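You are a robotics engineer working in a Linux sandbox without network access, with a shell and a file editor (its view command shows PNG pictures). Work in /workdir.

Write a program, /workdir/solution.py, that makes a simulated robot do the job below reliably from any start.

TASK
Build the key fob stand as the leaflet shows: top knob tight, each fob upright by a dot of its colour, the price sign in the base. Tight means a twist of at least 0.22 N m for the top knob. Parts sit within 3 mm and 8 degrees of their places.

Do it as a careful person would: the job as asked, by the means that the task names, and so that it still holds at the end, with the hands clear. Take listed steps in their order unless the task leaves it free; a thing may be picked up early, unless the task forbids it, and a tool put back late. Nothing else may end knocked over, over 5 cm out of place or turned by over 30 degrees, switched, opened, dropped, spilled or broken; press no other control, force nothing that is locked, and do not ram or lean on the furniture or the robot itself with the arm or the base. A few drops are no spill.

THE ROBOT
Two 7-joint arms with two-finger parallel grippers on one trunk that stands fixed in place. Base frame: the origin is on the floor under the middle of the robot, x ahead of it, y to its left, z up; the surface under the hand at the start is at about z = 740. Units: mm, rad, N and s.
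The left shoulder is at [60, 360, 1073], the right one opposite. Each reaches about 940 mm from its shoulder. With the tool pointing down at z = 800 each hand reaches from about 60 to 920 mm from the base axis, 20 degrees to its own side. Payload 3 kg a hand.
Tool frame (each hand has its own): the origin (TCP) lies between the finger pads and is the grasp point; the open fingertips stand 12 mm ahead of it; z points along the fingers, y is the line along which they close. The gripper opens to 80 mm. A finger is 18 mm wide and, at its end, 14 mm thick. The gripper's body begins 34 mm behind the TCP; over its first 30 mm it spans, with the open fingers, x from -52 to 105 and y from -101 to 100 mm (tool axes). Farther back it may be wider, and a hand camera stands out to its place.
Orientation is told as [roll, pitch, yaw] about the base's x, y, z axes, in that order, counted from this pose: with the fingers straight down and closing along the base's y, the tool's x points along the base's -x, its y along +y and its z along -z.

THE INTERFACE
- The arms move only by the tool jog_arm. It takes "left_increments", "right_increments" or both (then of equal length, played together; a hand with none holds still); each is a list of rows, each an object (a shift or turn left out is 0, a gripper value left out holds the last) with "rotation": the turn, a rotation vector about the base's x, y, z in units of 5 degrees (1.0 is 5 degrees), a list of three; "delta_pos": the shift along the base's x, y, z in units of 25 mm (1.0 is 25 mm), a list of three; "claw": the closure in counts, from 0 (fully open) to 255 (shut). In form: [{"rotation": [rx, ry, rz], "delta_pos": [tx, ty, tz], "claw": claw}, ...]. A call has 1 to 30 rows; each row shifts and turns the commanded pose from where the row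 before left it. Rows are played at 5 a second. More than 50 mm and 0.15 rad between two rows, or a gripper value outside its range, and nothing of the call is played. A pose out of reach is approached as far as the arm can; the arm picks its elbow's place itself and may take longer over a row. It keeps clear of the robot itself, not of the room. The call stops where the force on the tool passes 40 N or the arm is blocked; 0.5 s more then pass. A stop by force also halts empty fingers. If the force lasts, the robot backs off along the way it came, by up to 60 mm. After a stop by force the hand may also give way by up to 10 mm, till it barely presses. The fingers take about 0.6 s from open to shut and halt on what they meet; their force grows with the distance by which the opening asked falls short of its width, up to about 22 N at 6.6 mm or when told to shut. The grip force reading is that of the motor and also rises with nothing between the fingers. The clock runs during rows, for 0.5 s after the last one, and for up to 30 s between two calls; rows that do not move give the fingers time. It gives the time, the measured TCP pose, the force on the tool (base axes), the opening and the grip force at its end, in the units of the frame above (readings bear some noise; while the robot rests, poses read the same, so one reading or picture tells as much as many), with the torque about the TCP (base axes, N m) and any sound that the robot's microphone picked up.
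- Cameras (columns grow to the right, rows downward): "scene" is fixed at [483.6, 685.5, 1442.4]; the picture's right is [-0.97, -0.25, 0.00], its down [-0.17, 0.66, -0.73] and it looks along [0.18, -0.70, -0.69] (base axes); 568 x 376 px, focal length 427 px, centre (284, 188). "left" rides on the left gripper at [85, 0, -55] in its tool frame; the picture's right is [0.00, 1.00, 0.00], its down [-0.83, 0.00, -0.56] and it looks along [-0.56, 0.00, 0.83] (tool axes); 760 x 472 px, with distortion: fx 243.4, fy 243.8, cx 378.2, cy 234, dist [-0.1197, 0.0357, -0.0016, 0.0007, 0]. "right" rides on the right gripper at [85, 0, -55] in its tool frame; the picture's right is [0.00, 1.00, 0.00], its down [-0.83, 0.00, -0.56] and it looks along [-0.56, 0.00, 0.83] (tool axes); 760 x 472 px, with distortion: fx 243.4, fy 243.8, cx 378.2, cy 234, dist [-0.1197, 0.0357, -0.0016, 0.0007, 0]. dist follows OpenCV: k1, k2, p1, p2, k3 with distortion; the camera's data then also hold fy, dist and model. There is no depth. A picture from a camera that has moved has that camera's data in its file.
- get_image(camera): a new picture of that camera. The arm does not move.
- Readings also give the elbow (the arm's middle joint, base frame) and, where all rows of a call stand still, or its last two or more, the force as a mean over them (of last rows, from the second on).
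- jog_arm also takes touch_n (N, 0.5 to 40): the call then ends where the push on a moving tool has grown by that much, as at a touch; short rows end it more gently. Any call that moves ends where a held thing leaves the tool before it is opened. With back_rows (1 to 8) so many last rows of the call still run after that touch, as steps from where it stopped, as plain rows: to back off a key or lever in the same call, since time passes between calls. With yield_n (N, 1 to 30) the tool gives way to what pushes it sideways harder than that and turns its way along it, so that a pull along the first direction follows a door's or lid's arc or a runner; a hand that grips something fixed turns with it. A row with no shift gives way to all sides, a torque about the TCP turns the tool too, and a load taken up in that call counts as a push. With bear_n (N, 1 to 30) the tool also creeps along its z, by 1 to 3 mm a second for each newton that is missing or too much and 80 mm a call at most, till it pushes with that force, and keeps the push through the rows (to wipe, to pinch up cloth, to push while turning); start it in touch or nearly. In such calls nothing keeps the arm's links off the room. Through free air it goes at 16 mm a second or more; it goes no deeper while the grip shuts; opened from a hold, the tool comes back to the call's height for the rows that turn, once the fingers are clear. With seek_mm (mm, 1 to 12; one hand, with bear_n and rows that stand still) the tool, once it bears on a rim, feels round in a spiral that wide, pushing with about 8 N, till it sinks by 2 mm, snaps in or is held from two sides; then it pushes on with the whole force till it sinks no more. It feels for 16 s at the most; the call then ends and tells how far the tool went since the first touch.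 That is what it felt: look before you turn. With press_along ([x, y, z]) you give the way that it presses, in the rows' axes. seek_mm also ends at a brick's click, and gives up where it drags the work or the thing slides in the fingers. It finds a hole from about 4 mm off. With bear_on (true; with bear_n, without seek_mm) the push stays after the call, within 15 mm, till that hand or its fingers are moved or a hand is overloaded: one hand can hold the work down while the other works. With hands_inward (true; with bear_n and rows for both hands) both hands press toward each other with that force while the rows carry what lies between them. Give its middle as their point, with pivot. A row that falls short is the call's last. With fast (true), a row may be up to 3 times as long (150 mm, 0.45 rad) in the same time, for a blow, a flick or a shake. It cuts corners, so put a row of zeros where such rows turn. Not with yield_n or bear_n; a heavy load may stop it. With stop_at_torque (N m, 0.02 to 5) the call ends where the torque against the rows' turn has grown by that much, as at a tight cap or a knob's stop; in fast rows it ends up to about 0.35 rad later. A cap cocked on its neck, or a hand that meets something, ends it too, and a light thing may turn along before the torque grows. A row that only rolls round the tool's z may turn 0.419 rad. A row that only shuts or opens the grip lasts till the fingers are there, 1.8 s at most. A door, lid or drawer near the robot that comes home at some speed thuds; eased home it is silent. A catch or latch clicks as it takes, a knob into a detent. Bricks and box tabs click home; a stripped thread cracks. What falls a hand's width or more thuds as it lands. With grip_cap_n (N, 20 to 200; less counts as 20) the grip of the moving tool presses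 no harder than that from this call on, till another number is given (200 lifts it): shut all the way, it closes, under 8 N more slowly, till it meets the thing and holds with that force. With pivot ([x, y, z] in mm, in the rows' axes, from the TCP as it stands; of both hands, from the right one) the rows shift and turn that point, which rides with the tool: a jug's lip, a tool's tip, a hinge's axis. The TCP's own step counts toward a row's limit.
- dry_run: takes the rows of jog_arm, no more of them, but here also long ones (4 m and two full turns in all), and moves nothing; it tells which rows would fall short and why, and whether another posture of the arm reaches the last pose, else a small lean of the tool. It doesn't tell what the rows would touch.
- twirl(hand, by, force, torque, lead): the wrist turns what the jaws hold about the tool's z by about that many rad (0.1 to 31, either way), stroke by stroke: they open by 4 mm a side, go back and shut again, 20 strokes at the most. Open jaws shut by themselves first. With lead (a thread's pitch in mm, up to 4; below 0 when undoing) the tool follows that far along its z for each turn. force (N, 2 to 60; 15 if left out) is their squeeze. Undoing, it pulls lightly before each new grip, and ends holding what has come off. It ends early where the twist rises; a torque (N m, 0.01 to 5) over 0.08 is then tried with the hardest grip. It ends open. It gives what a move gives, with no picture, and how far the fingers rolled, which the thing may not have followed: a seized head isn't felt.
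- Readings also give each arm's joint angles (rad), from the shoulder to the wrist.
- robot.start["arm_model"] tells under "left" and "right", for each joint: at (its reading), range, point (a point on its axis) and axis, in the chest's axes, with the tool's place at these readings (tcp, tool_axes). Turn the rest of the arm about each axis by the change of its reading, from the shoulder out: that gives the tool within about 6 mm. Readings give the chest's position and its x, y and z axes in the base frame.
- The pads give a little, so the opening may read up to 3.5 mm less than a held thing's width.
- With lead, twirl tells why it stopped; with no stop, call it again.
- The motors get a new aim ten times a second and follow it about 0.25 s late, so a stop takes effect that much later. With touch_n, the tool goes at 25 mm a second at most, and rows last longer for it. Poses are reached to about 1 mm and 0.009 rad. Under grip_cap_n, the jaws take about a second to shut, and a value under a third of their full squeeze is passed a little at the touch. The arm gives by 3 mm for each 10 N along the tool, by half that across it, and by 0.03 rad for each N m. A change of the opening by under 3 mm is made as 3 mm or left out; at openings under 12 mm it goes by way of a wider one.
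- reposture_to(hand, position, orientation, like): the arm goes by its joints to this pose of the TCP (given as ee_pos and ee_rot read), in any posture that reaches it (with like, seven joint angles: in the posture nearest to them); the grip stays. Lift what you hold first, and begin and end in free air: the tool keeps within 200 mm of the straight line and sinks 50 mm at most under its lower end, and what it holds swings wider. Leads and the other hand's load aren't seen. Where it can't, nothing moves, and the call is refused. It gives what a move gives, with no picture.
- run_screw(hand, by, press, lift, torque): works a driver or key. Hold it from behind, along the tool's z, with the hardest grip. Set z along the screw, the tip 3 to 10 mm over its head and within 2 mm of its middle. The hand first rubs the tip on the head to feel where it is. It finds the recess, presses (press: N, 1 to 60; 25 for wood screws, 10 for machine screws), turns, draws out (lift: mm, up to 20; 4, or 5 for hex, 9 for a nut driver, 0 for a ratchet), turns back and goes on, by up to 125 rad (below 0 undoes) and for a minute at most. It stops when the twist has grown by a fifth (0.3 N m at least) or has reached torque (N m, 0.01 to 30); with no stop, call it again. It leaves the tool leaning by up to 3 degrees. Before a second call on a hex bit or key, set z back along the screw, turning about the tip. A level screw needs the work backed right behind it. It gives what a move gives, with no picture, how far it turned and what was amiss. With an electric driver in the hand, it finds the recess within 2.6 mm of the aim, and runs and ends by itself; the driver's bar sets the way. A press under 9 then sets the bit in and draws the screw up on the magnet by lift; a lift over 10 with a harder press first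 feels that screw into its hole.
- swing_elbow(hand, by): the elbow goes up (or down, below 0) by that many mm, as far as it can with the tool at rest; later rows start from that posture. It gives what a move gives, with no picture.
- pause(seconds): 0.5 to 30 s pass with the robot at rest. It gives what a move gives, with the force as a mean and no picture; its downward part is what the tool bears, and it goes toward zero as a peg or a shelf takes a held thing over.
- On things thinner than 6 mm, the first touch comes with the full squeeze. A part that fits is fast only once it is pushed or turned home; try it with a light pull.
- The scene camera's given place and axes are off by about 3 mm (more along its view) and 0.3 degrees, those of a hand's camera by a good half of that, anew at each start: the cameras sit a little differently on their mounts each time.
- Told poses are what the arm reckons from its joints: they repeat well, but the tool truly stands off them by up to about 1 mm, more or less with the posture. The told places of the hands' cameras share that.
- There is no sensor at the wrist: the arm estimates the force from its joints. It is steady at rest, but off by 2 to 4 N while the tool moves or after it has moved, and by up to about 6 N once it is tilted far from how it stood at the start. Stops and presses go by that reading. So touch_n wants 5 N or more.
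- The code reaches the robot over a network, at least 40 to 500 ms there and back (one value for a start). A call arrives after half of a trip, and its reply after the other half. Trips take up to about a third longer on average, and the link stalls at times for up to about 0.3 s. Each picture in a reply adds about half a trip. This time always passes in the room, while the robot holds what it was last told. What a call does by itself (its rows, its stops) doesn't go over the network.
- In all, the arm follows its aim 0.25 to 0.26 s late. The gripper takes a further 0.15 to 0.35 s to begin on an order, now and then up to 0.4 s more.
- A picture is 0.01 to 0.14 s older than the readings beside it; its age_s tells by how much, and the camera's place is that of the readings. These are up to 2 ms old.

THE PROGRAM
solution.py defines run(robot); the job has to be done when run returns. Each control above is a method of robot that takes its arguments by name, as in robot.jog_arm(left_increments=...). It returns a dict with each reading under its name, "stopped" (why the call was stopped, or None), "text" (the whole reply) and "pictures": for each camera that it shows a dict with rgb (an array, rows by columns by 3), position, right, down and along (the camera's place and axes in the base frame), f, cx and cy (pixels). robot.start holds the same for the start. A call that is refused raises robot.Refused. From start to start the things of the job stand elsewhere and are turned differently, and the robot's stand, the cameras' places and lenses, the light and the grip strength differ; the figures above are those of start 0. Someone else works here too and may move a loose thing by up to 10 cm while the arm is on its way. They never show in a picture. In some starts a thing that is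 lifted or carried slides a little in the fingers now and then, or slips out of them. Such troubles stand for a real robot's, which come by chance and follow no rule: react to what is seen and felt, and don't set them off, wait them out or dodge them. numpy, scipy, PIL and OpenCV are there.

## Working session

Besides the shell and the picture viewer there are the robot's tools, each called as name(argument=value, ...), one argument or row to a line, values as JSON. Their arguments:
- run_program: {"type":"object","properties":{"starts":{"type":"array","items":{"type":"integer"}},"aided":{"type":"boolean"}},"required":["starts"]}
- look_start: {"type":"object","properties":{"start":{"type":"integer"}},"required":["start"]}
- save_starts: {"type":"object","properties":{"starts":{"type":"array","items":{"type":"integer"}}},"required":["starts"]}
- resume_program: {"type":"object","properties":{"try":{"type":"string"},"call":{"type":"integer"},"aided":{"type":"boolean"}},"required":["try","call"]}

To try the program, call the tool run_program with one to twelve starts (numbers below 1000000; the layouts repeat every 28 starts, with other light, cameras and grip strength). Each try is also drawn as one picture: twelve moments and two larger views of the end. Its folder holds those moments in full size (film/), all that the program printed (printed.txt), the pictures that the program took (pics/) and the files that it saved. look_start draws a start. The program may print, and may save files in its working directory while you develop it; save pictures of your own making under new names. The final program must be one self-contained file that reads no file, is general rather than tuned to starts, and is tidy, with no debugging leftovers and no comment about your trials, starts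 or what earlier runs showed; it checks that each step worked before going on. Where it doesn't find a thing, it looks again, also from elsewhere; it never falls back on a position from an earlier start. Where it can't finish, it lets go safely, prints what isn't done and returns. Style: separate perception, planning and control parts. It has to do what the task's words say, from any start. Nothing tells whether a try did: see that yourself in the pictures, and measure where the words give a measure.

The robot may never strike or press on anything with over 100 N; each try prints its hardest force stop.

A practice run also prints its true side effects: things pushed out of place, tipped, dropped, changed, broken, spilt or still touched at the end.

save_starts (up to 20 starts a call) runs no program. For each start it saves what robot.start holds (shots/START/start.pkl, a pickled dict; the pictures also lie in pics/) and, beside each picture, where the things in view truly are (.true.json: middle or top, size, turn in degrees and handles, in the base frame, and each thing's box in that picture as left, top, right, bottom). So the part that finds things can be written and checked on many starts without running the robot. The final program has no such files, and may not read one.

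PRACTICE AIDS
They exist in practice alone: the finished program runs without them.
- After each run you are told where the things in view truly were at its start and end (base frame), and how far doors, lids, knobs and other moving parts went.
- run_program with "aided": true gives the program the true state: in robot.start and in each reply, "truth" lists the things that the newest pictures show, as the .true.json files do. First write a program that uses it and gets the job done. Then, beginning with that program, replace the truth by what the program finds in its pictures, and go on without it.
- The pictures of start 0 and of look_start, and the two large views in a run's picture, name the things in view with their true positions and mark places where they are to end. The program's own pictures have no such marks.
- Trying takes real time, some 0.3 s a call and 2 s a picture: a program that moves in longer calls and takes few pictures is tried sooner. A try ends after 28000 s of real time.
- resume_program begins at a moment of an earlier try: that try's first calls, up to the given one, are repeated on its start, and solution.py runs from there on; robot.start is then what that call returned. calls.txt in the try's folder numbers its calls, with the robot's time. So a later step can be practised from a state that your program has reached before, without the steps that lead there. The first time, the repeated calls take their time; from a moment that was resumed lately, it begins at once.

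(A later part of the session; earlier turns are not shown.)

View /workdir/tmp/m0.png

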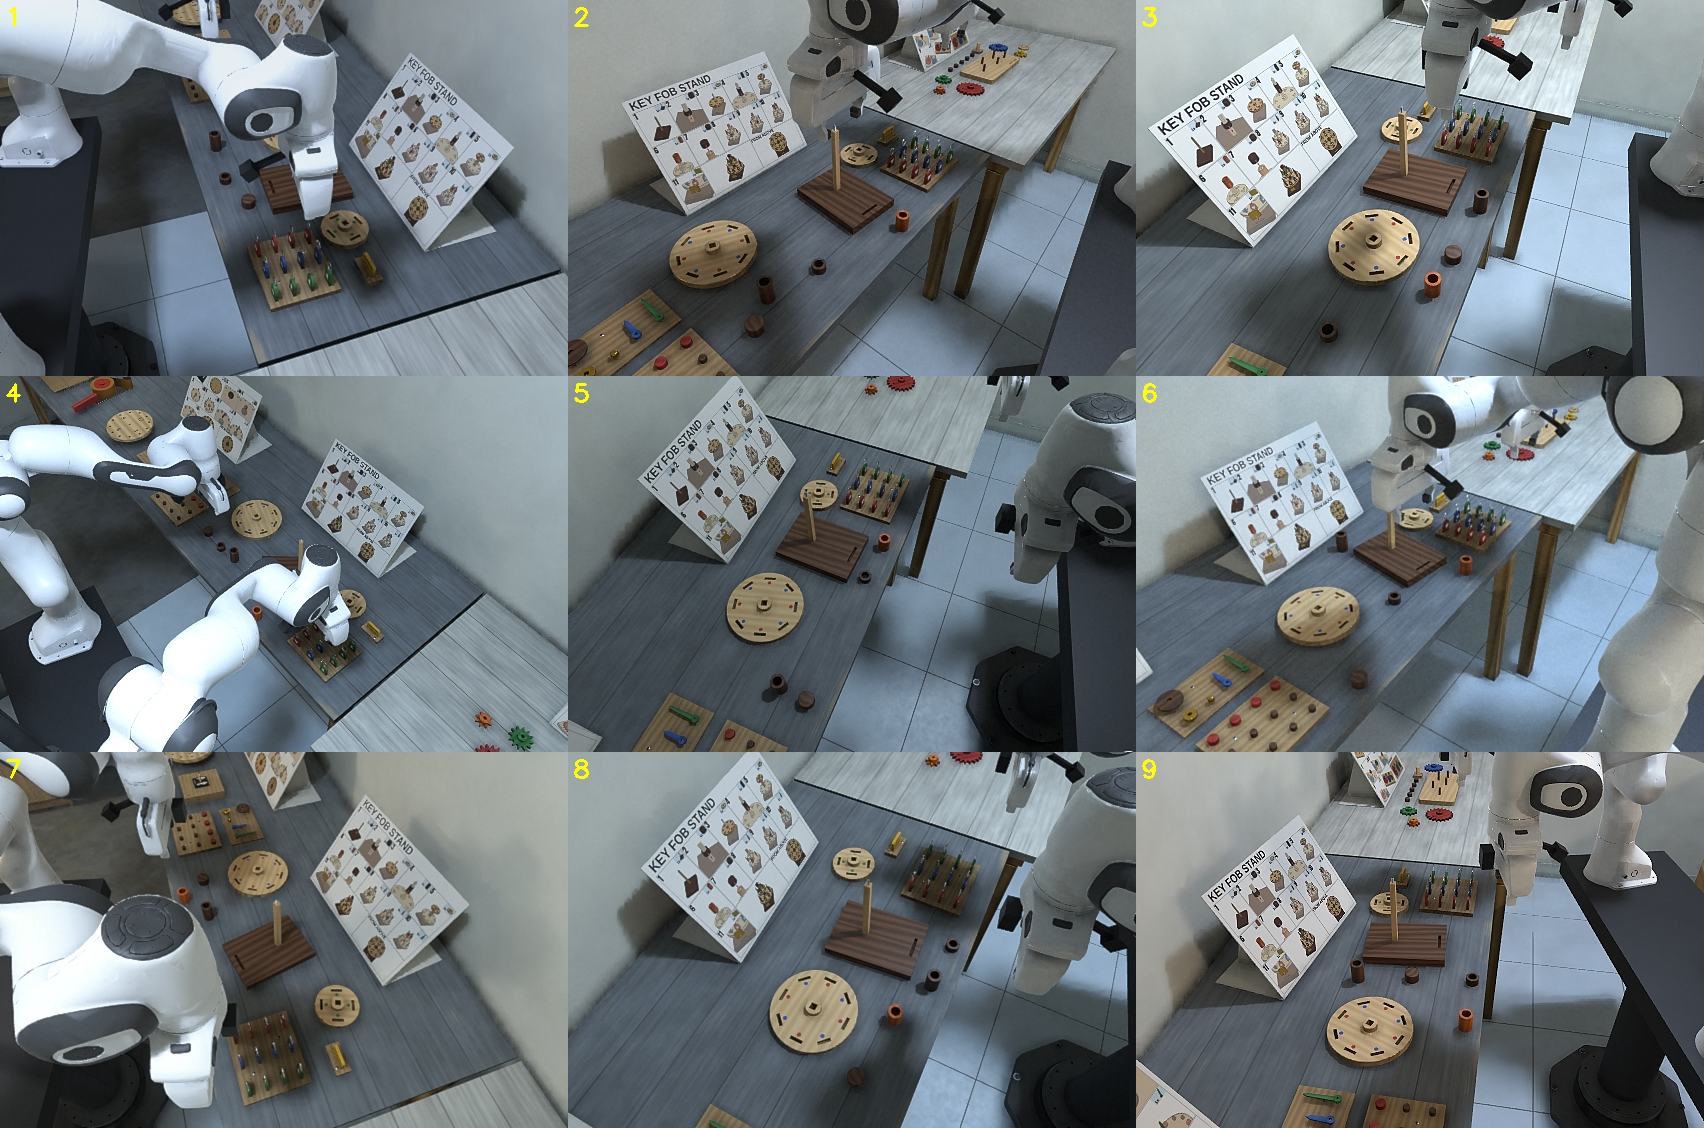

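View /workdir/tmp/m1.png

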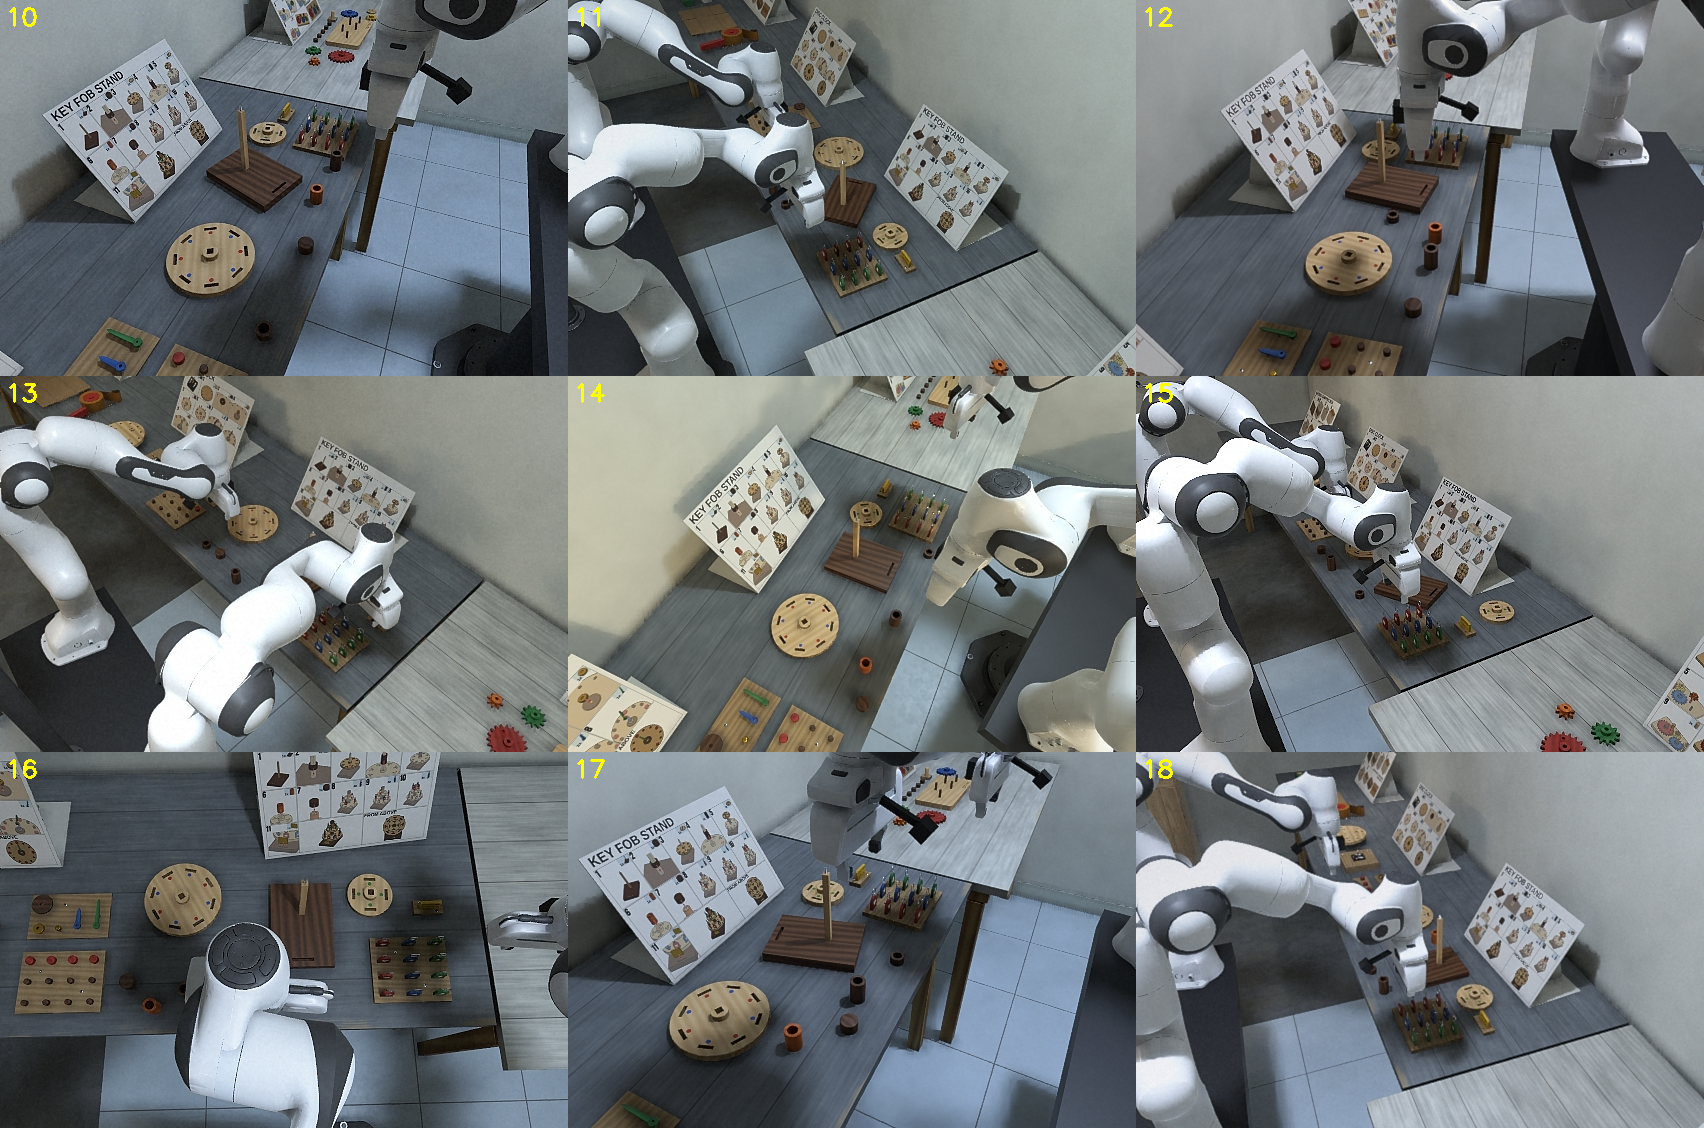

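View /workdir/tmp/m2.png

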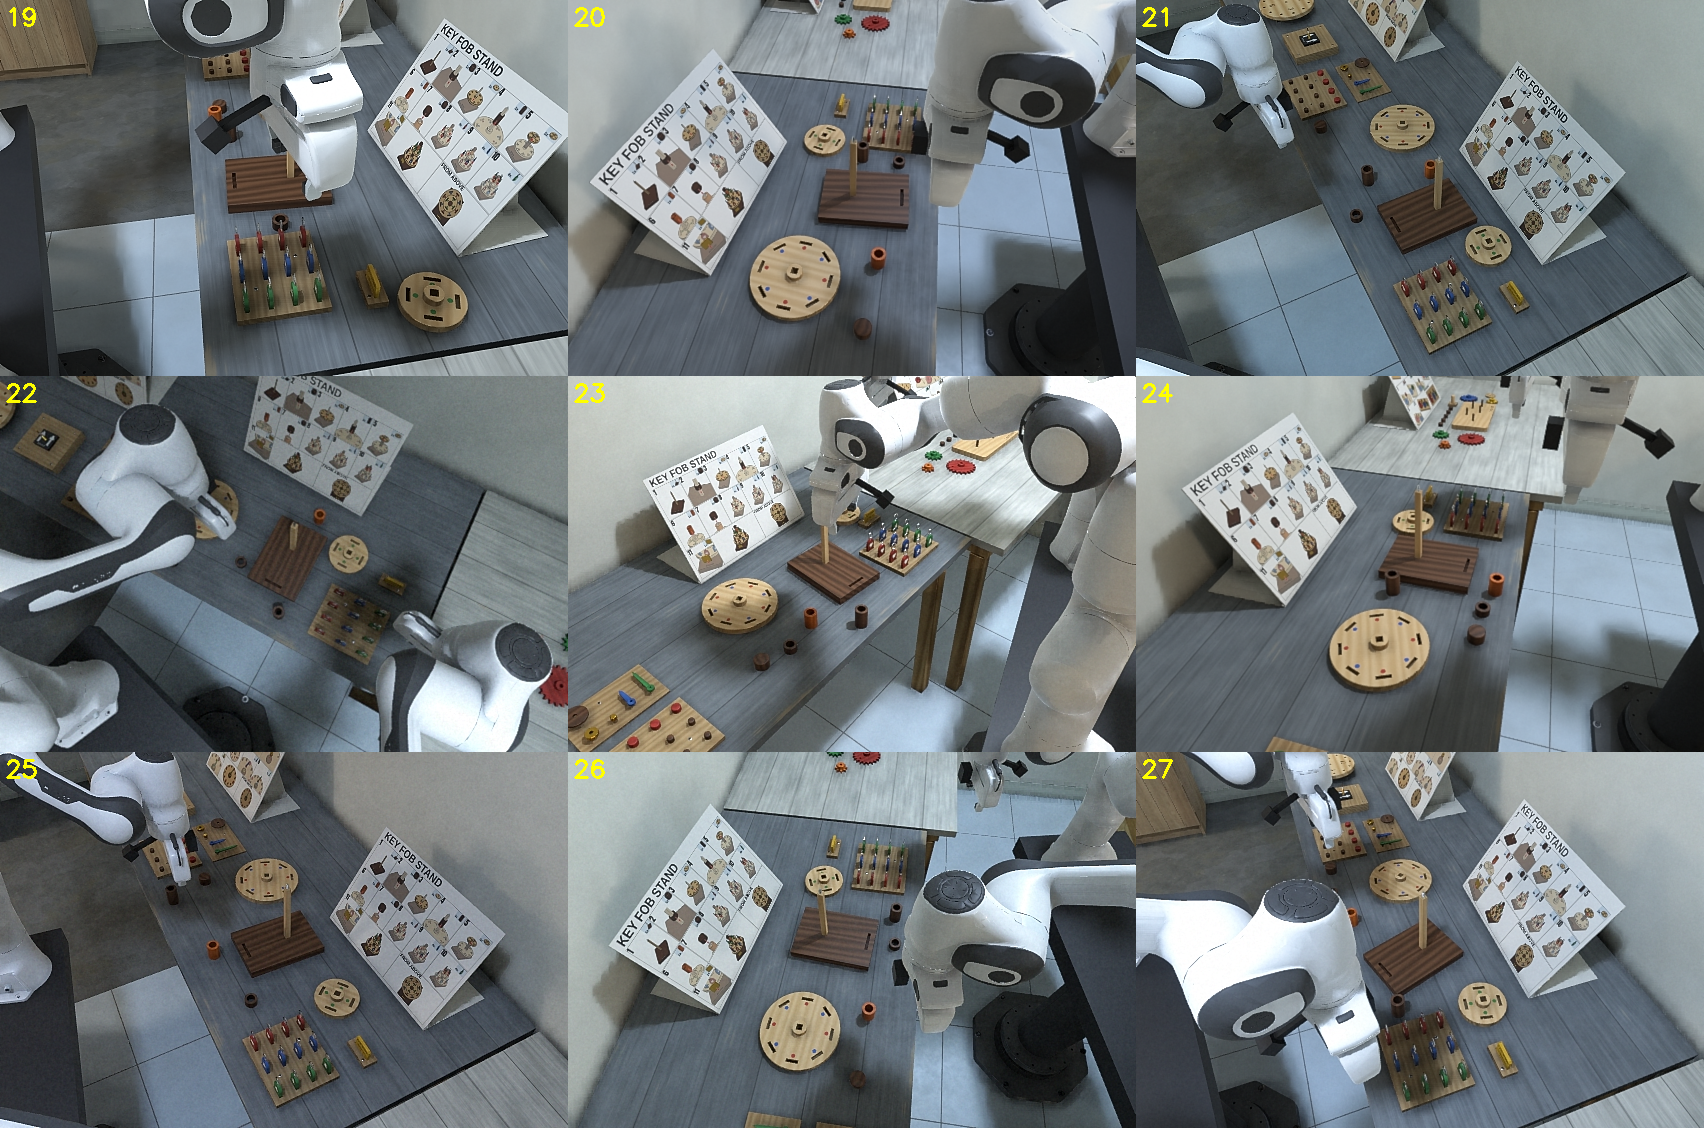

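```bash
cd /workdir; python3 - <<'E'
import pickle,json,numpy as np
np.set_printoptions(precision=3,suppress=True,linewidth=200)
for s in range(28):
    d=pickle.load(open(f'shots/{s}/start.pkl','rb'))
    p=d['pictures']
    fz=set()
    for c in ['scene','left','right']:
        for t in json.load(open(f'/workdir/shots/{s}/pics/000_{c}.true.json'))['things']:
            if 'fob' not in t['name']: fz.add(t['foot_top_z'][0])
    print(s,d['left_ee_pos'],d['left_ee_rot'],d['right_ee_pos'],d['right_ee_rot'],d['chest position'],p['scene']['position'],p['scene']['f'],p['scene']['rgb'].shape[:2],p['left']['f'],p['left']['rgb'].shape[:2],p['left']['dist'][:2],fz)
E
```

```text
0 [617.6, 133.5, 1069.2] [0.0, 0.0, 0.0] [463.6, -257.9, 1008.0] [0.0, 0.0, 0.0] [-0.0, -0.0, 1072.9] [ 483.6  685.5 1442.4] 427.0 (376, 568) 243.4 (472, 760) [-0.12   0.036] {740.0}
1 [522.2, 254.0, 1084.5] [0.0, 0.0, 0.0] [638.6, -263.6, 1029.1] [0.0, 0.0, -0.002] [-0.1, 0.1, 1072.9] [ 483.5 -905.5 1645.3] 516.5 (376, 568) 243.4 (472, 760) [-0.12   0.036] {740.0}
2 [601.9, 252.7, 1086.2] [0.0, 0.0, 0.0] [606.5, -243.2, 1088.2] [0.0, 0.0, 0.0] [-0.0, -0.1, 1072.8] [ 244.1  739.  1432.8] 398.8 (376, 568) 243.4 (472, 760) [-0.12   0.036] {740.0}
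3 [559.3, 20.2, 1090.8] [0.0, 0.0, 0.0] [404.6, -344.4, 1056.6] [0.0, 0.0, 0.0] [0.1, 0.0, 1072.9] [ 425.2  608.5 1471.4] 432.5 (376, 568) 243.4 (472, 760) [-0.12   0.036] {740.0}
4 [559.1, 302.1, 1093.4] [0.0, 0.0, 0.0] [591.1, -194.5, 1058.5] [0.0, 0.0, -0.002] [-0.0, 0.2, 1072.8] [ 150.6 -710.3 2207.2] 516.5 (376, 568) 243.4 (472, 760) [-0.12   0.036] {740.0}
5 [407.3, 52.9, 1078.7] [0.0, 0.0, 0.0] [444.2, -336.2, 1084.1] [0.0, 0.0, 0.002] [-0.1, -0.0, 1072.9] [ 597.2  503.4 1651.9] 397.6 (376, 568) 243.4 (472, 760) [-0.12   0.036] {740.0}
6 [576.6, 255.9, 1049.7] [0.0, 0.0, 0.0] [556.7, -176.9, 1029.8] [0.0, 0.0, 0.0] [0.2, 0.1, 1073.1] [  31.9  958.7 1563.2] 516.5 (376, 568) 243.4 (472, 760) [-0.12   0.036] {740.0}
7 [475.5, 274.5, 1084.0] [0.0, 0.002, -0.002] [583.5, -175.8, 1095.3] [0.0, 0.0, 0.0] [0.2, 0.2, 1072.9] [ 682.7 -357.5 1613.4] 370.0 (376, 568) 243.4 (472, 760) [-0.12   0.036] {740.0}
8 [515.4, 134.3, 1074.0] [0.0, 0.0, -0.002] [561.9, -276.2, 1025.4] [0.0, 0.0, -0.002] [-0.0, 0.1, 1073.0] [ 655.6  518.3 1603.7] 422.4 (376, 568) 243.4 (472, 760) [-0.12   0.036] {740.0}
9 [548.1, 189.9, 1080.7] [0.0, 0.0, 0.002] [555.1, -362.2, 1086.2] [0.0, 0.0, 0.0] [-0.1, -0.0, 1073.1] [ 786.3 1012.5 1617.9] 516.5 (376, 568) 243.4 (472, 760) [-0.12   0.036] {740.0}
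10 [535.3, 176.4, 1085.3] [0.0, 0.0, 0.0] [546.8, -266.8, 1021.6] [0.0, 0.0, 0.0] [0.0, 0.1, 1073.0] [ 470.2  755.4 1439.1] 392.3 (376, 568) 243.4 (472, 760) [-0.12   0.036] {740.0}
11 [557.6, 164.1, 1024.1] [0.0, 0.0, 0.0] [460.1, -233.8, 1048.7] [0.0, 0.0, 0.0] [0.0, -0.1, 1073.2] [   94.4 -1112.8  1969.7] 516.5 (376, 568) 243.4 (472, 760) [-0.12   0.036] {740.0}
12 [561.4, 120.6, 1039.0] [0.0, 0.0, 0.002] [546.7, -430.4, 1031.4] [0.0, 0.0, 0.0] [0.0, -0.1, 1073.0] [ 525.7  995.3 1539.8] 516.5 (376, 568) 243.4 (472, 760) [-0.12   0.036] {740.0}
13 [536.8, 302.7, 1046.7] [0.0, -0.002, -0.002] [613.4, -250.2, 1073.2] [0.0, 0.0, 0.002] [-0.1, -0.1, 1073.0] [   7.5 -726.1 2146. ] 516.5 (376, 568) 243.4 (472, 760) [-0.12   0.036] {740.0}
14 [414.5, 354.1, 1021.6] [0.0, 0.0, 0.0] [624.0, -24.7, 1093.4] [0.0, 0.0, 0.0] [0.0, -0.0, 1073.2] [ 360.9  768.2 1642.4] 333.5 (376, 568) 243.4 (472, 760) [-0.12   0.036] {740.0}
15 [557.2, 266.7, 1007.8] [0.0, -0.001, -0.002] [524.0, -240.6, 1006.8] [0.0, -0.002, 0.0] [-0.1, 0.0, 1072.9] [   53.3 -1243.5  1750.3] 516.5 (376, 568) 243.4 (472, 760) [-0.12   0.036] {740.0}
16 [480.4, 289.6, 1095.1] [0.0, 0.0, 0.0] [610.6, -159.5, 1069.3] [0.0, 0.0, 0.0] [0.1, -0.1, 1072.9] [ 372.   242.9 1791.7] 450.4 (376, 568) 243.4 (472, 760) [-0.12   0.036] {740.0}
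17 [547.2, 146.0, 1094.4] [0.0, 0.0, -0.002] [465.3, -255.8, 1051.2] [0.0, 0.0, 0.0] [0.1, 0.1, 1073.0] [ 273.5  662.2 1414.8] 445.1 (376, 568) 243.4 (472, 760) [-0.12   0.036] {740.0}
18 [516.7, 309.0, 1080.6] [0.0, 0.0, 0.0] [590.6, -209.8, 1004.3] [0.0, 0.0, 0.0] [-0.0, 0.0, 1072.9] [  305.6 -1145.2  1817.6] 516.5 (376, 568) 243.4 (472, 760) [-0.12   0.036] {740.0}
19 [631.2, 189.8, 1081.8] [0.0, 0.0, 0.0] [527.5, -411.6, 1079.7] [0.0, 0.0, 0.0] [-0.1, -0.0, 1072.9] [ 333.9 -849.3 1449.4] 516.5 (376, 568) 243.4 (472, 760) [-0.12   0.036] {740.0}
20 [560.6, 167.1, 1061.9] [0.0, 0.0, 0.0] [448.3, -305.4, 1008.9] [0.0, 0.0, 0.0] [-0.0, -0.0, 1072.9] [ 620.3  596.1 1534.7] 399.8 (376, 568) 243.4 (472, 760) [-0.12   0.036] {740.0}
21 [523.4, 118.4, 1016.6] [0.0, 0.0, 0.0] [306.3, -699.9, 1020.2] [0.0, 0.002, 0.002] [-0.0, 0.0, 1073.0] [ 344.8 -748.6 1801.7] 516.5 (376, 568) 243.4 (472, 760) [-0.12   0.036] {740.0}
22 [553.5, 345.7, 1076.4] [0.0, 0.0, -0.002] [645.5, -186.3, 1032.6] [0.0, 0.0, 0.0] [-0.0, 0.1, 1073.1] [ 451.    21.3 1761.9] 366.3 (376, 568) 243.4 (472, 760) [-0.12   0.036] {740.0}
23 [561.3, 160.0, 1043.9] [0.0, 0.0, -0.002] [653.8, -247.0, 1096.7] [0.002, 0.0, 0.0] [0.0, -0.1, 1072.9] [ 175.1  993.9 1654. ] 516.5 (376, 568) 243.4 (472, 760) [-0.12   0.036] {740.0}
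24 [516.7, 338.3, 1091.0] [0.0, 0.0, -0.002] [655.7, -147.1, 1030.6] [0.0, 0.0, 0.0] [0.0, 0.0, 1073.1] [ 553.9  927.4 1371.9] 412.1 (376, 568) 243.4 (472, 760) [-0.12   0.036] {740.0}
25 [496.8, 304.6, 1021.3] [0.0, 0.0, 0.001] [410.7, -591.2, 1066.2] [0.0, 0.0, 0.0] [0.1, 0.2, 1073.1] [ 427.7 -640.1 1803.3] 516.5 (376, 568) 243.4 (472, 760) [-0.12   0.036] {740.0}
26 [638.5, 116.7, 1000.4] [0.0, 0.0, 0.002] [404.5, -404.0, 995.3] [0.0, 0.0, 0.002] [-0.0, -0.0, 1072.9] [ 785.1  390.7 1642. ] 384.4 (376, 568) 243.4 (472, 760) [-0.12   0.036] {740.0}
27 [574.5, 148.1, 1041.7] [0.0, 0.0, 0.0] [428.9, -307.9, 996.2] [0.0, -0.002, 0.0] [0.0, -0.1, 1072.9] [ 386.4 -606.1 1541. ] 392.0 (376, 568) 243.4 (472, 760) [-0.12   0.036] {740.0}
```

look_start(
  start=16,
)

```text
t: 0.0
left_ee_pos: [480.4, 289.6, 1095.1]
left_ee_rot: [0.0, 0.0, 0.0]
left_contact_force: [0.0, 0.0, 0.0]
left_wrist_torque: [0.0, 0.0, 0.0]
left_width: 80.0
left_grasp_force: 0.0
left_joint angles: [0.065, -0.389, 0.093, 2.414, 0.038, 1.115, 0.134]
left_elbow: [15.9, 355.0, 1396.9]
right_ee_pos: [610.6, -159.5, 1069.3]
right_ee_rot: [0.0, 0.0, 0.0]
right_contact_force: [0.0, 0.0, 0.0]
right_wrist_torque: [0.0, 0.0, 0.0]
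right_width: 80.0
right_grasp_force: 0.2
right_joint angles: [0.258, 0.115, 0.093, 1.927, -0.012, 1.098, 0.356]
right_elbow: [172.0, -322.1, 1376.9]
chest position: [0.1, -0.1, 1072.9]
chest axes: [[1.0, 0.0, 0.0], [0.0, 1.0, 0.0], [0.0, 0.0, 1.0]]
pictures: runs/003_start16/pics/000_scene.png, runs/003_start16/pics/000_right.png, runs/003_start16/pics/000_left.png
```

View /workdir/runs/003_start16/pics/000_scene.png

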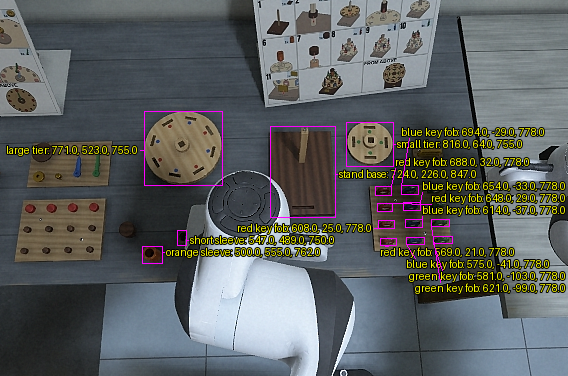

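```bash
cd /workdir; mkdir -p dev; cat > dev/u.py <<'E'
import numpy as np, cv2, json, pickle, glob, os
np.set_printoptions(precision=2,suppress=True,linewidth=200)
class Cam:
    def __init__(s,d,rgb=None):
        s.p=np.array(d['position'],float)
        R=np.array([d['right'],d['down'],d['along']],float)
        U,_,V=np.linalg.svd(R); s.R=U@V
        s.K=np.array([[d['f'],0,d['cx']],[0,d.get('fy',d['f']),d['cy']],[0,0,1.]])
        s.dist=np.array(d.get('dist',[0,0,0,0,0]),float)
        s.rgb=d.get('rgb',rgb)
    def proj(s,P):
        P=np.asarray(P,float); q=(P-s.p)@s.R.T
        x=q[...,0]/q[...,2]; y=q[...,1]/q[...,2]; r2=x*x+y*y
        k1,k2,p1,p2,k3=s.dist; g=1+k1*r2+k2*r2*r2+k3*r2**3
        xd=x*g+2*p1*x*y+p2*(r2+2*x*x); yd=y*g+p1*(r2+2*y*y)+2*p2*x*y
        return np.stack([xd*s.K[0,0]+s.K[0,2],yd*s.K[1,1]+s.K[1,2]],-1)
    def ray(s,uv):
        uv=np.asarray(uv,float); n=cv2.undistortPointsIter(uv.reshape(-1,1,2),s.K,s.dist,None,None,(3,50,1e-9)).reshape(-1,2)
        d=np.c_[n,np.ones(len(n))]@s.R; d/=np.linalg.norm(d,axis=1)[:,None]
        return d.reshape(uv.shape[:-1]+(3,))
    def hit(s,uv,z):
        d=s.ray(uv); t=(z-s.p[2])/d[...,2]; return s.p+d*t[...,None]
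    def warp(s,O,ex,ey,w,h,res):
        a,b=np.meshgrid(np.arange(int(w/res))*res,np.arange(int(h/res))*res)
        P=np.asarray(O)+a[...,None]*np.asarray(ex)+b[...,None]*np.asarray(ey)
        uv=s.proj(P).astype(np.float32)
        return cv2.remap(s.rgb,uv[...,0],uv[...,1],cv2.INTER_CUBIC)
def load(png):
    return Cam(json.load(open(png[:-4]+'.json')),cv2.imread(png)[...,::-1].copy())
def save(n,rgb): cv2.imwrite('/workdir/tmp/'+n,np.ascontiguousarray(rgb[...,::-1]))
def tri(cams,uvs):
    A=np.zeros((3,3));b=np.zeros(3)
    for c,uv in zip(cams,uvs):
        d=c.ray(np.array(uv,float)); M=np.eye(3)-np.outer(d,d); A+=M; b+=M@c.p
    return np.linalg.solve(A,b)
E
cd dev; python3 - <<'E'
from u import *
c=load('../shots/0/pics/000_scene.png'); l=load('../shots/0/pics/000_left.png')
BL=c.hit(np.array([272,553])/2.5,742); BR=c.hit(np.array([580,322])/2.5,742)
print(BL,BR,np.linalg.norm(BL-BR))
print(l.hit(np.array([988,775])/2.5,742),l.hit(np.array([538,660])/2.5,742))
ex=(BR-BL)/np.linalg.norm(BR-BL)
for P,uv in((BL,(51,240)),(BR,(443,58))):
    d=c.ray(np.array(uv)/2.5); t=(P-c.p)@ex/(d@ex); T=c.p+t*d; print(T,np.linalg.norm(T-P))
E
```

```text
[1018.47  171.24  742.  ] [ 873.87 -225.91  742.  ] 422.65707049054134
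[1016.94  176.07  742.  ] [ 872.28 -224.74  742.  ]
[1155.09  121.5  1007.41] 302.62120701380024
[1015.29 -277.4  1004.5 ] 302.587316289492
```

```bash
cd /workdir/dev; python3 - <<'E'
from u import *
c=load('../shots/12/pics/000_scene.png')
BL=c.hit(np.array([1294-1136,212.]),742); BR=c.hit(np.array([1368-1136,123.]),742)
print(BL,BR,np.linalg.norm(BL-BR))
ex=(BR-BL)/np.linalg.norm(BR-BL)
for P,uv in ((BL,(1211-1136,110)),(BR,(1301-1136,50))):
    d=c.ray(np.array(uv)); t=(P-c.p)@ex/(d@ex); T=c.p+t*d; print(T,np.linalg.norm(T-P))
d=pickle.load(open('../shots/12/start.pkl','rb')); print(d['arm_model']['right'])
E
```

```text
[893.23 -24.15 742.  ] [ 768.64 -509.85  742.  ] 501.4181830734208
[1062.34  -67.53 1001.15] 312.47118712741053
[ 973.96 -562.51  966.14] 308.49330433307534
{'at': [-0.16144, -0.11938, 0.0171, 2.3164, 0.00279, 0.94457, -0.14608], 'range': [[-2.86234, 2.86234], [-1.72788, 1.72788], [-2.86234, 2.86234], [0.10472, 3.03687], [-2.86234, 2.86234], [-0.57596, 3.12414], [-3.64774, 2.07694]], 'point': [[60.0, -360.0, 0.0], [60.0, -360.0, 0.0], [22.8, -353.9, 313.7], [103.9, -365.7, 323.6], [459.6, -417.8, 165.4], [459.6, -417.8, 165.4], [546.7, -430.6, 58.4]], 'axis': [[0.0, 0.0, 1.0], [0.1608, 0.987, 0.0], [-0.1176, 0.0192, 0.9929], [0.144, 0.9896, -0.002], [0.8016, -0.1178, -0.5861], [0.1456, 0.9894, 0.0002], [0.0, 0.0002, -1.0]], 'slides': [False, False, False, False, False, False, False], 'tcp': [546.7, -430.5, -41.6], 'tool_axes': [[-1.0, 0.0, 0.0], [0.0, 1.0, 0.0002], [0.0, 0.0002, -1.0]]}
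```

```bash
cd /workdir/dev; python3 - <<'E'
from u import *
c=load('../shots/3/pics/000_scene.png')
BL=c.hit(np.array([1251-1136,248.]),742); BR=c.hit(np.array([1357-1136,142.]),742)
print(BL,BR,np.linalg.norm(BL-BR))
ex=(BR-BL)/np.linalg.norm(BR-BL)
for P,uv in ((BL,(1148-1136,130)),(BR,(1293-1136,35))):
    d=c.ray(np.array(uv)); t=(P-c.p)@ex/(d@ex); T=c.p+t*d; print(T,np.linalg.norm(T-P))
for c in ['scene','left','right']:
  for t in json.load(open(f'/workdir/shots/3/pics/000_{c}.true.json'))['things']:
    if c=='right': print(t['name'],t['centre'],t['yaw'])
E
```

```text
[935.91 186.63 742.  ] [ 868.55 -209.23  742.  ] 401.5451787285713
[1087.45  160.84  996.47] 297.2964202630457
[1014.66 -234.09 1009.48] 305.7948437058053
stand base [674.0, -111.0, 847.0] -93.0
short sleeve [698.0, 306.0, 750.0] 176.0
long sleeve [508.0, -76.0, 767.0] -50.0
orange sleeve [548.0, 163.0, 762.0] -111.0
large tier [696.0, 99.0, 755.0] -19.0
small tier [776.0, -295.0, 755.0] -94.0
red key fob [530.0, -263.0, 778.0] -94.0
blue key fob [525.0, -325.0, 778.0] -94.0
red key fob [570.0, -266.0, 778.0] -94.0
blue key fob [565.0, -328.0, 778.0] -94.0
red key fob [610.0, -269.0, 778.0] -94.0
blue key fob [605.0, -331.0, 778.0] -94.0
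red key fob [649.0, -272.0, 778.0] -94.0
blue key fob [645.0, -334.0, 778.0] -94.0
green key fob [520.0, -387.0, 778.0] -94.0
green key fob [560.0, -390.0, 778.0] -94.0
```

```bash
cd /workdir/dev; cat > exlib.py <<'E'
import numpy as np, time, pickle
from scipy.spatial.transform import Rotation as Rot
np.set_printoptions(precision=2,suppress=True,linewidth=200)
R0=np.diag([-1.,1,-1])
def rpy(r,p,y): return Rot.from_euler('xyz',[r,p,y],degrees=True).as_matrix()@R0
class Arm:
    def __init__(s,robot,side):
        s.r=robot; s.side=side; s.upd(robot.start)
    def upd(s,d):
        s.d=d
        s.p=np.array(d[s.side+'_ee_pos']); s.R=Rot.from_euler('xyz',d[s.side+'_ee_rot']).as_matrix()@R0
        s.F=np.array(d[s.side+'_contact_force']); s.T=np.array(d[s.side+'_wrist_torque']); s.w=d[s.side+'_width']; s.q=np.array(d[s.side+'_joint angles'])
    def rows(s,p,R=None,step=40.,astep=0.13,claw=None):
        R=s.R if R is None else R
        dp=np.array(p,float)-s.p; rv=Rot.from_matrix(R@s.R.T).as_rotvec()
        n=max(1,int(np.ceil(max(np.linalg.norm(dp)/step,np.linalg.norm(rv)/astep))))
        row={'delta_pos':list(dp/n/25),'rotation':list(np.degrees(rv)/n/5)}
        if claw is not None: row['claw']=claw
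        return [dict(row) for _ in range(n)]
    def jog(s,rows,**k):
        for i in range(0,len(rows),30):
            t=time.time()
            d=s.r.jog_arm(**{s.side+'_increments':rows[i:i+30]},**k); s.upd(d)
            print(s.side,'t',d['t'],'p',s.p,'rot',np.degrees(d[s.side+'_ee_rot']),'F',s.F,'T',s.T,'w',s.w,'g',d[s.side+'_grasp_force'],'stop',d['stopped'],list(d['pictures']),'%.1fs'%(time.time()-t))
            if d['stopped']: print('   TEXT',d['text'][:400]); break
        return d
    def go(s,p,R=None,step=40.,claw=None,**k):
        d=s.jog(s.rows(p,R,step,claw=claw),**k); print('    err',s.p-np.array(p)); return d
    def grip(s,w):
        return s.jog([{'claw':int(round(255*(1-w/80)))}])
    def pic(s,cam=None):
        t=time.time(); d=s.r.get_image(camera=cam or s.side); print('pic %.1fs'%(time.time()-t)); return d
    def look(s,campos,R):
        s.go(np.array(campos)-R@np.array([85.,0,-55]),R); return s.pic()
E
cat > ex1.py <<'E'
def run(robot):
    L=Arm(robot,'left'); Rr=Arm(robot,'right')
    d=L.go([560,200,1090]); print(d['text']); print([k for k in d])
    d=L.pic(); print(d['text']); print([k for k in d])
    BL=np.array([936,190,742.]); ex=np.array([-70,-415,0.])/421; up=np.array([148,-25,260.])/300; n=np.cross(ex,up)
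    if n[0]>0: n=-n
    print(n)
    def lp(a,b,dist): return BL+ex*a+up*b+n*dist
    R=rpy(0,-35,-10)
    L.go([750,150,1090],R)
    for a,b in ((70,170),(70,70),(170,170),(170,70)):
        L.look(lp(a,b,150),R)
    L.go([800,100,1090],R)
    L.go([560,300,1090],rpy(0,0,0))
    # close-ups
    L.look([640,99,900],rpy(0,20,0))
    L.go([560,300,1090],rpy(0,0,0))
    R=rpy(0,-35,5)
    Rr.go([750,-230,1090],R)
    for a,b in ((350,170),(350,70)):
        Rr.look(lp(a,b,150),R)
    Rr.go([750,-230,1090],R)
    Rr.go([560,-330,1000],rpy(0,0,0))
    Rr.look([430,-320,880],rpy(0,-10,0))
    Rr.look([585,-325,960],rpy(0,30,0))
    Rr.look([660,-380,920],rpy(0,0,0))
    Rr.go([600,-330,1100],rpy(0,0,0))
    Rr.look([630,-113,1060],rpy(0,0,0))
    Rr.go([560,-330,1100],rpy(0,0,0))
E
cat exlib.py ex1.py > ../solution.py
```

```text
(no output)
```

run_program(
  starts=[3],
)

```text
start 3: the program ran to its end; ended at 50 s after 33 calls; force stops 0; side effects: none; picture: runs/004_start3/film.png
truly, at the start (base frame, mm): stand base middle [674.0, -111.0, 847.0], turned -93.0 degrees; short sleeve middle [698.0, 306.0, 750.0], turned 176.0 degrees; long sleeve middle [508.0, -76.0, 767.0], turned -50.0 degrees; orange sleeve middle [548.0, 163.0, 762.0], turned -111.0 degrees; large tier middle [696.0, 99.0, 755.0], turned -19.0 degrees; small tier middle [776.0, -295.0, 755.0], turned -94.0 degrees; red key fob middle [530.0, -263.0, 778.0], turned -94.0 degrees; blue key fob middle [525.0, -325.0, 778.0], turned -94.0 degrees; red key fob middle [570.0, -266.0, 778.0], turned -94.0 degrees; blue key fob middle [565.0, -328.0, 778.0], turned -94.0 degrees; red key fob middle [610.0, -269.0, 778.0], turned -94.0 degrees; blue key fob middle [605.0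, -331.0, 778.0], turned -94.0 degrees; red key fob middle [649.0, -272.0, 778.0], turned -94.0 degrees; blue key fob middle [645.0, -334.0, 778.0], turned -94.0 degrees; green key fob middle [520.0, -387.0, 778.0], turned -94.0 degrees; green key fob middle [560.0, -390.0, 778.0], turned -94.0 degrees
truly, at the end (base frame, mm): stand base middle [674.0, -111.0, 847.0], turned -93.0 degrees; short sleeve middle [698.0, 306.0, 750.0], turned 176.0 degrees; long sleeve middle [508.0, -76.0, 767.0], turned -50.0 degrees; orange sleeve middle [548.0, 163.0, 762.0], turned -111.0 degrees; large tier middle [696.0, 99.0, 755.0], turned -19.0 degrees; small tier middle [776.0, -295.0, 755.0], turned -94.0 degrees; red key fob middle [530.0, -263.0, 778.0], turned -94.0 degrees; blue key fob middle [525.0, -325.0, 778.0], turned -94.0 degrees; red key fob middle [570.0, -266.0, 778.0], turned -94.0 degrees; blue key fob middle [565.0, -328.0, 778.0], turned -94.0 degrees; red key fob middle [610.0, -269.0, 778.0], turned -94.0 degrees; blue key fob middle [605.0, -331.0, 778.0], turned -94.0 degrees; red key fob middle [649.0, -272.0, 778.0], turned -94.0 degrees; blue key fob middle [645.0, -334.0, 778.0], turned -94.0 degrees; green key fob middle [520.0, -387.0, 778.0], turned -94.0 degrees; green key fob middle [560.0, -390.0, 778.0], turned -94.0 degrees
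r [-0.36  0.4  -0.55]
pic 0.7s
left t 23.6 p [ 560.1  300.3 1090.8] rot [-0.11 -0.17  0.  ] F [0.  0.3 0.8] T [-0.07  0.    0.15] w 80.0 g 0.1 stop None [] 1.7s
    err [0.1 0.3 0.8]
right t 26.6 p [ 749.7 -230.3 1089.2] rot [  0.11 -34.89   4.98] F [ 0.3  3.1 -2.2] T [-0.22  0.01 -0.19] w 80.0 g 0.0 stop None [] 1.6s
    err [-0.3 -0.3 -0.8]
right t 28.8 p [ 934.3 -138.4  970.6] rot [  0.17 -35.01   4.98] F [-1.8  4.6 -2. ] T [-0.42 -0.13 -0.27] w 80.0 g 0.2 stop None [] 1.1s
    err [-0.01  0.35  2.54]
pic 0.7s
right t 30.9 p [ 891.5 -129.8  897.9] rot [ -0.06 -36.33   4.98] F [-3.1  3.2 -1.3] T [-0.41 -0.19 -0.26] w 80.0 g 0.1 stop stopped in row 3 (right hand): the arm was blocked; the commanded pose is now the measured one [] 1.2s
   TEXT t: 30.9
left_ee_pos: [559.4, 300.3, 1090.1]
left_ee_rot: [-0.002, -0.003, 0.0]
left_contact_force: [0.3, 0.3, -0.4]
left_wrist_torque: [-0.01, 0.06, 0.05]
left_width: 80.0
left_grasp_force: 0.0
left_joint angles: [0.342, -0.152, -0.215, 2.19, -0.035, 1.098, 0.145]
left_elbow: [96.1, 366.1, 1398.0]
right_ee_pos: [891.5, -129.8, 897.9]
right_ee_rot: [-0.001, -0.634, 0.087]
right_contact_force: [-3.1
    err [ 6.52  0.61 16.51]
pic 0.7s
right t 33.5 p [ 750.1 -229.5 1086.9] rot [  0.11 -35.12   4.93] F [ 1.4  4.2 -3.1] T [-0.41  0.17 -0.33] w 80.0 g 0.0 stop None [] 1.4s
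    err [ 0.1  0.5 -3.1]
right t 35.5 p [ 559.9 -330.8 1002. ] rot [0.17 0.17 0.29] F [ 1.8  1.1 -0.1] T [-0.11  0.18 -0.08] w 80.0 g 0.1 stop None [] 1.1s
    err [-0.1 -0.8  2. ]
right t 37.3 p [ 522.9 -319.4  840.3] rot [-0.11 -9.8  -0.29] F [-0.3  2.5  1. ] T [-0.27  0.15 -0.03] w 80.0 g 0.0 stop None [] 1.1s
    err [-0.36  0.6  -0.3 ]
pic 0.7s
right t 39.9 p [ 631.5 -325.5  869.8] rot [ 0.   29.68  0.29] F [ 0.9 -0.8  3.5] T [ 0.14 -0.03  0.02] w 80.0 g 0.1 stop None [] 1.3s
    err [ 0.39 -0.5  -0.07]
pic 0.7s
right t 42.0 p [ 744.6 -378.8  865.6] rot [ 0.    0.4  -0.11] F [-0.9  1.2  1.3] T [-0.15  0.06  0.09] w 80.0 g 0.1 stop None [] 1.0s
    err [-0.4  1.2  0.6]
pic 0.8s
right t 44.6 p [ 600.  -330.  1098.4] rot [-0.11 -0.23 -0.11] F [ 0.  -0.4  1.2] T [0.06 0.13 0.03] w 80.0 g 0.2 stop None [] 1.4s
    err [ 0.   0.  -1.6]
right t 46.8 p [ 714.8 -113.9 1005.8] rot [0.11 0.   0.11] F [-0.4  1.8  0.5] T [-0.21  0.14 -0.03] w 80.0 g 0.1 stop None [] 1.3s
    err [-0.2 -0.9  0.8]
pic 0.7s
right t 49.7 p [ 560.1 -330.5 1099.9] rot [ 0.29 -0.23  0.11] F [-0.6  1.8  0. ] T [-0.29  0.04  0.08] w 80.0 g 0.1 stop None [] 1.4s
    err [ 0.1 -0.5 -0.1]
```

```bash
cd /workdir/runs/004_start3; ls . pics; head -c 3500 printed.txt; cat calls.txt | head -5
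```

```text
.:
calls.txt
film
film.png
pics
printed.txt
solution.py

pics:
000_left.json
000_left.png
000_right.json
000_right.png
000_scene.json
000_scene.png
002_left.json
002_left.png
006_left.json
006_left.png
008_left.json
008_left.png
010_left.json
010_left.png
013_left.json
013_left.png
018_left.json
018_left.png
024_right.json
024_right.png
026_right.json
026_right.png
031_right.json
031_right.png
033_right.json
033_right.png
036_right.json
036_right.png
039_right.json
039_right.png
left t 1.7 p [ 559.9  200.7 1089.9] rot [-0.17 -0.11  0.  ] F [ 0.4 -1.1  1. ] T [ 0.19  0.01 -0.01] w 80.0 g 0.0 stop None [] 1.1s
    err [-0.1  0.7 -0.1]
t: 1.7
left_ee_pos: [559.9, 200.7, 1089.9]
left_ee_rot: [-0.003, -0.002, 0.0]
left_contact_force: [0.4, -1.1, 1.0]
left_wrist_torque: [0.19, 0.01, -0.01]
left_width: 80.0
left_grasp_force: 0.0
left_joint angles: [0.354, -0.084, -0.045, 2.119, -0.002, 1.105, 0.309]
left_elbow: [112.9, 344.2, 1395.1]
right_ee_pos: [404.7, -344.6, 1056.5]
right_ee_rot: [0.0, 0.0, 0.0]
right_contact_force: [1.2, 1.1, -0.2]
right_wrist_torque: [-0.05, 0.11, 0.0]
right_width: 80.0
right_grasp_force: 0.1
right_joint angles: [0.026, -0.628, 0.017, 2.704, 0.012, 1.066, 0.035]
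right_elbow: [-59.0, -362.0, 1377.0]
left joints allow a turn about the tool's z of: [3.84, -1.745]
chest position: [0.2, -0.2, 1072.9]
chest axes: [[1.0, 0.0, -0.0001], [0.0, 1.0, 0.0002], [0.0001, -0.0002, 1.0]]
['stopped', 'text', 't', 'left_ee_pos', 'left_ee_rot', 'left_contact_force', 'left_wrist_torque', 'left_width', 'left_grasp_force', 'left_joint angles', 'left_elbow', 'right_ee_pos', 'right_ee_rot', 'right_contact_force', 'right_wrist_torque', 'right_width', 'right_grasp_force', 'right_joint angles', 'right_elbow', "left joints allow a turn about the tool's z of", 'chest position', 'chest axes', 'pictures']
pic 0.8s
taken
['stopped', 'text', 'taken', 'pictures']
[-0.85  0.14  0.5 ]
left t 4.0 p [ 749.   150.2 1090.7] rot [  0.11 -34.49  -9.8 ] F [-1.2  0.   1. ] T [ 0.02 -0.15  0.06] w 80.0 g 0.1 stop None [] 1.2s
    err [-1.   0.2  0.7]
left t 6.4 p [936.8 118.  990.3] rot [  0.11 -35.18 -10.37] F [-0.7  0.5  0.4] T [-0.11  0.04  0.01] w 80.0 g 0.0 stop None [] 1.6s
    err [-42.92   7.12  22.24]
pic 0.7s
left t 8.3 p [930.5 119.5 881.8] rot [  0.   -35.18  -9.68] F [-2.3 -1.9  0.7] T [ 0.07 -0.14  0.24] w 80.0 g 0.1 stop None [] 0.9s
    err [0.12 0.29 0.41]
pic 0.7s
left t 10.0 p [932.  110.8 888.5] rot [  0.   -35.12  -9.68] F [-1.8 -1.1  0.4] T [ 0.02 -0.16  0.11] w 80.0 g 0.2 stop None [] 0.8s
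    err [-31.09  98.5  -79.56]
pic 0.7s
left t 11.5 p [925.   90.4 887.8] rot [  0.   -35.12 -10.2 ] F [-1.9 -0.5  1.3] T [-0.02 -0.1   0.04] w 80.0 g 0.0 stop None [] 0.7s
    err [11.24 69.76  6.41]
pic 0.7s
left t 14.8 p [ 800.6  101.5 1089.5] rot [ -0.4  -35.07  -9.4 ] F [-1.9 -1.5  0.6] T [-0.03 -0.11  0.15] w 80.0 g 0.2 stop None [] 1.7s
    err [ 0.6  1.5 -0.5]
left t 17.2 p [ 560.2  298.8 1090.1] rot [-0.11 -0.29 -0.29] F [1.8 2.  0. ] T [-0.14  0.34 -0.11] w 80.0 g 0.1 stop None [] 1.3s
    err [ 0.2 -1.2  0.1]
left t 20.1 p [700.7  99.4 818.7] rot [ 0.4  20.51  0.11] F [ 2.2 -0.2  0.6] T [ 0.14  0.27 -0.19] w 80.0 g 0.0 stop None [] 1.6s
    err [-0.36  0.4  -0.55]
pic 0.7s
left t 23.6 p [ 560.1  300.3 1090.8] rot [-0.11 -0.17  0.  ] F [0.  0.3 0.8] T [-0.07  0.    0.15] w 80.0 g 0.1 stop None [] 1.7s
    err [0.1 0.3 0.8]
right t 26.6 p [ 749.7 -230.3 1089.2] rot [  0.11 -34.89   4.98] F [ 0.3  3.1 -2.2] T [-0.22  0.01 -0.19] w 80.0 g 0.0 stop None [] 1.6s
    err [-0.3 -0.3 -0.8]
right t 28.8 p [ 934.3 -138.4  970.6] rot [  0.17 -35.01   4.98] F [-1.8  4.6 -2. ] T [-0.42 -0.13 -0.27] w 80.0 g 0.2 stop None [] 1.1s
    err [-0.01  0.35  2.54]
pic 0.7s
right t 30.9 p [ 891.5 -129.8  897.9] rot [ -0.06 -36.33   4.98] F [-3.1  3.2 -1.3] T [-0.41 -0.19 -0.26] w 80.0 g 0.1 stop stopped in row 3 (right hand): the arm was blocked; the commanded pose is now the measured one [] 1.2s
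   TEXT t: 30.9
left_ee_pos: [559.4, 300.3, 101 1.7 s jog_arm
2 2.0 s get_image
3 4.0 s jog_arm
4 6.4 s jog_arm
5 6.7 s get_image
```

```bash
cd /workdir/dev; python3 - <<'E'
from u import *
BL=np.array([936,190,742.]); ex=np.array([-70,-415,0.])/421; up=np.array([148,-25,260.])/300
ims=[]
for n in ['006_left','008_left','024_right','026_right']:
    c=load(f'../runs/004_start3/pics/{n}.png'); ims.append(c.warp(BL+up*310-ex*10,ex,-up,440,320,0.45))
save('a.png',np.hstack([ims[0][:,:640],ims[2][:,400:]])); save('b.png',np.hstack([ims[1][:,:640],ims[3][:,400:]]))
E
```

```text
(no output)
```

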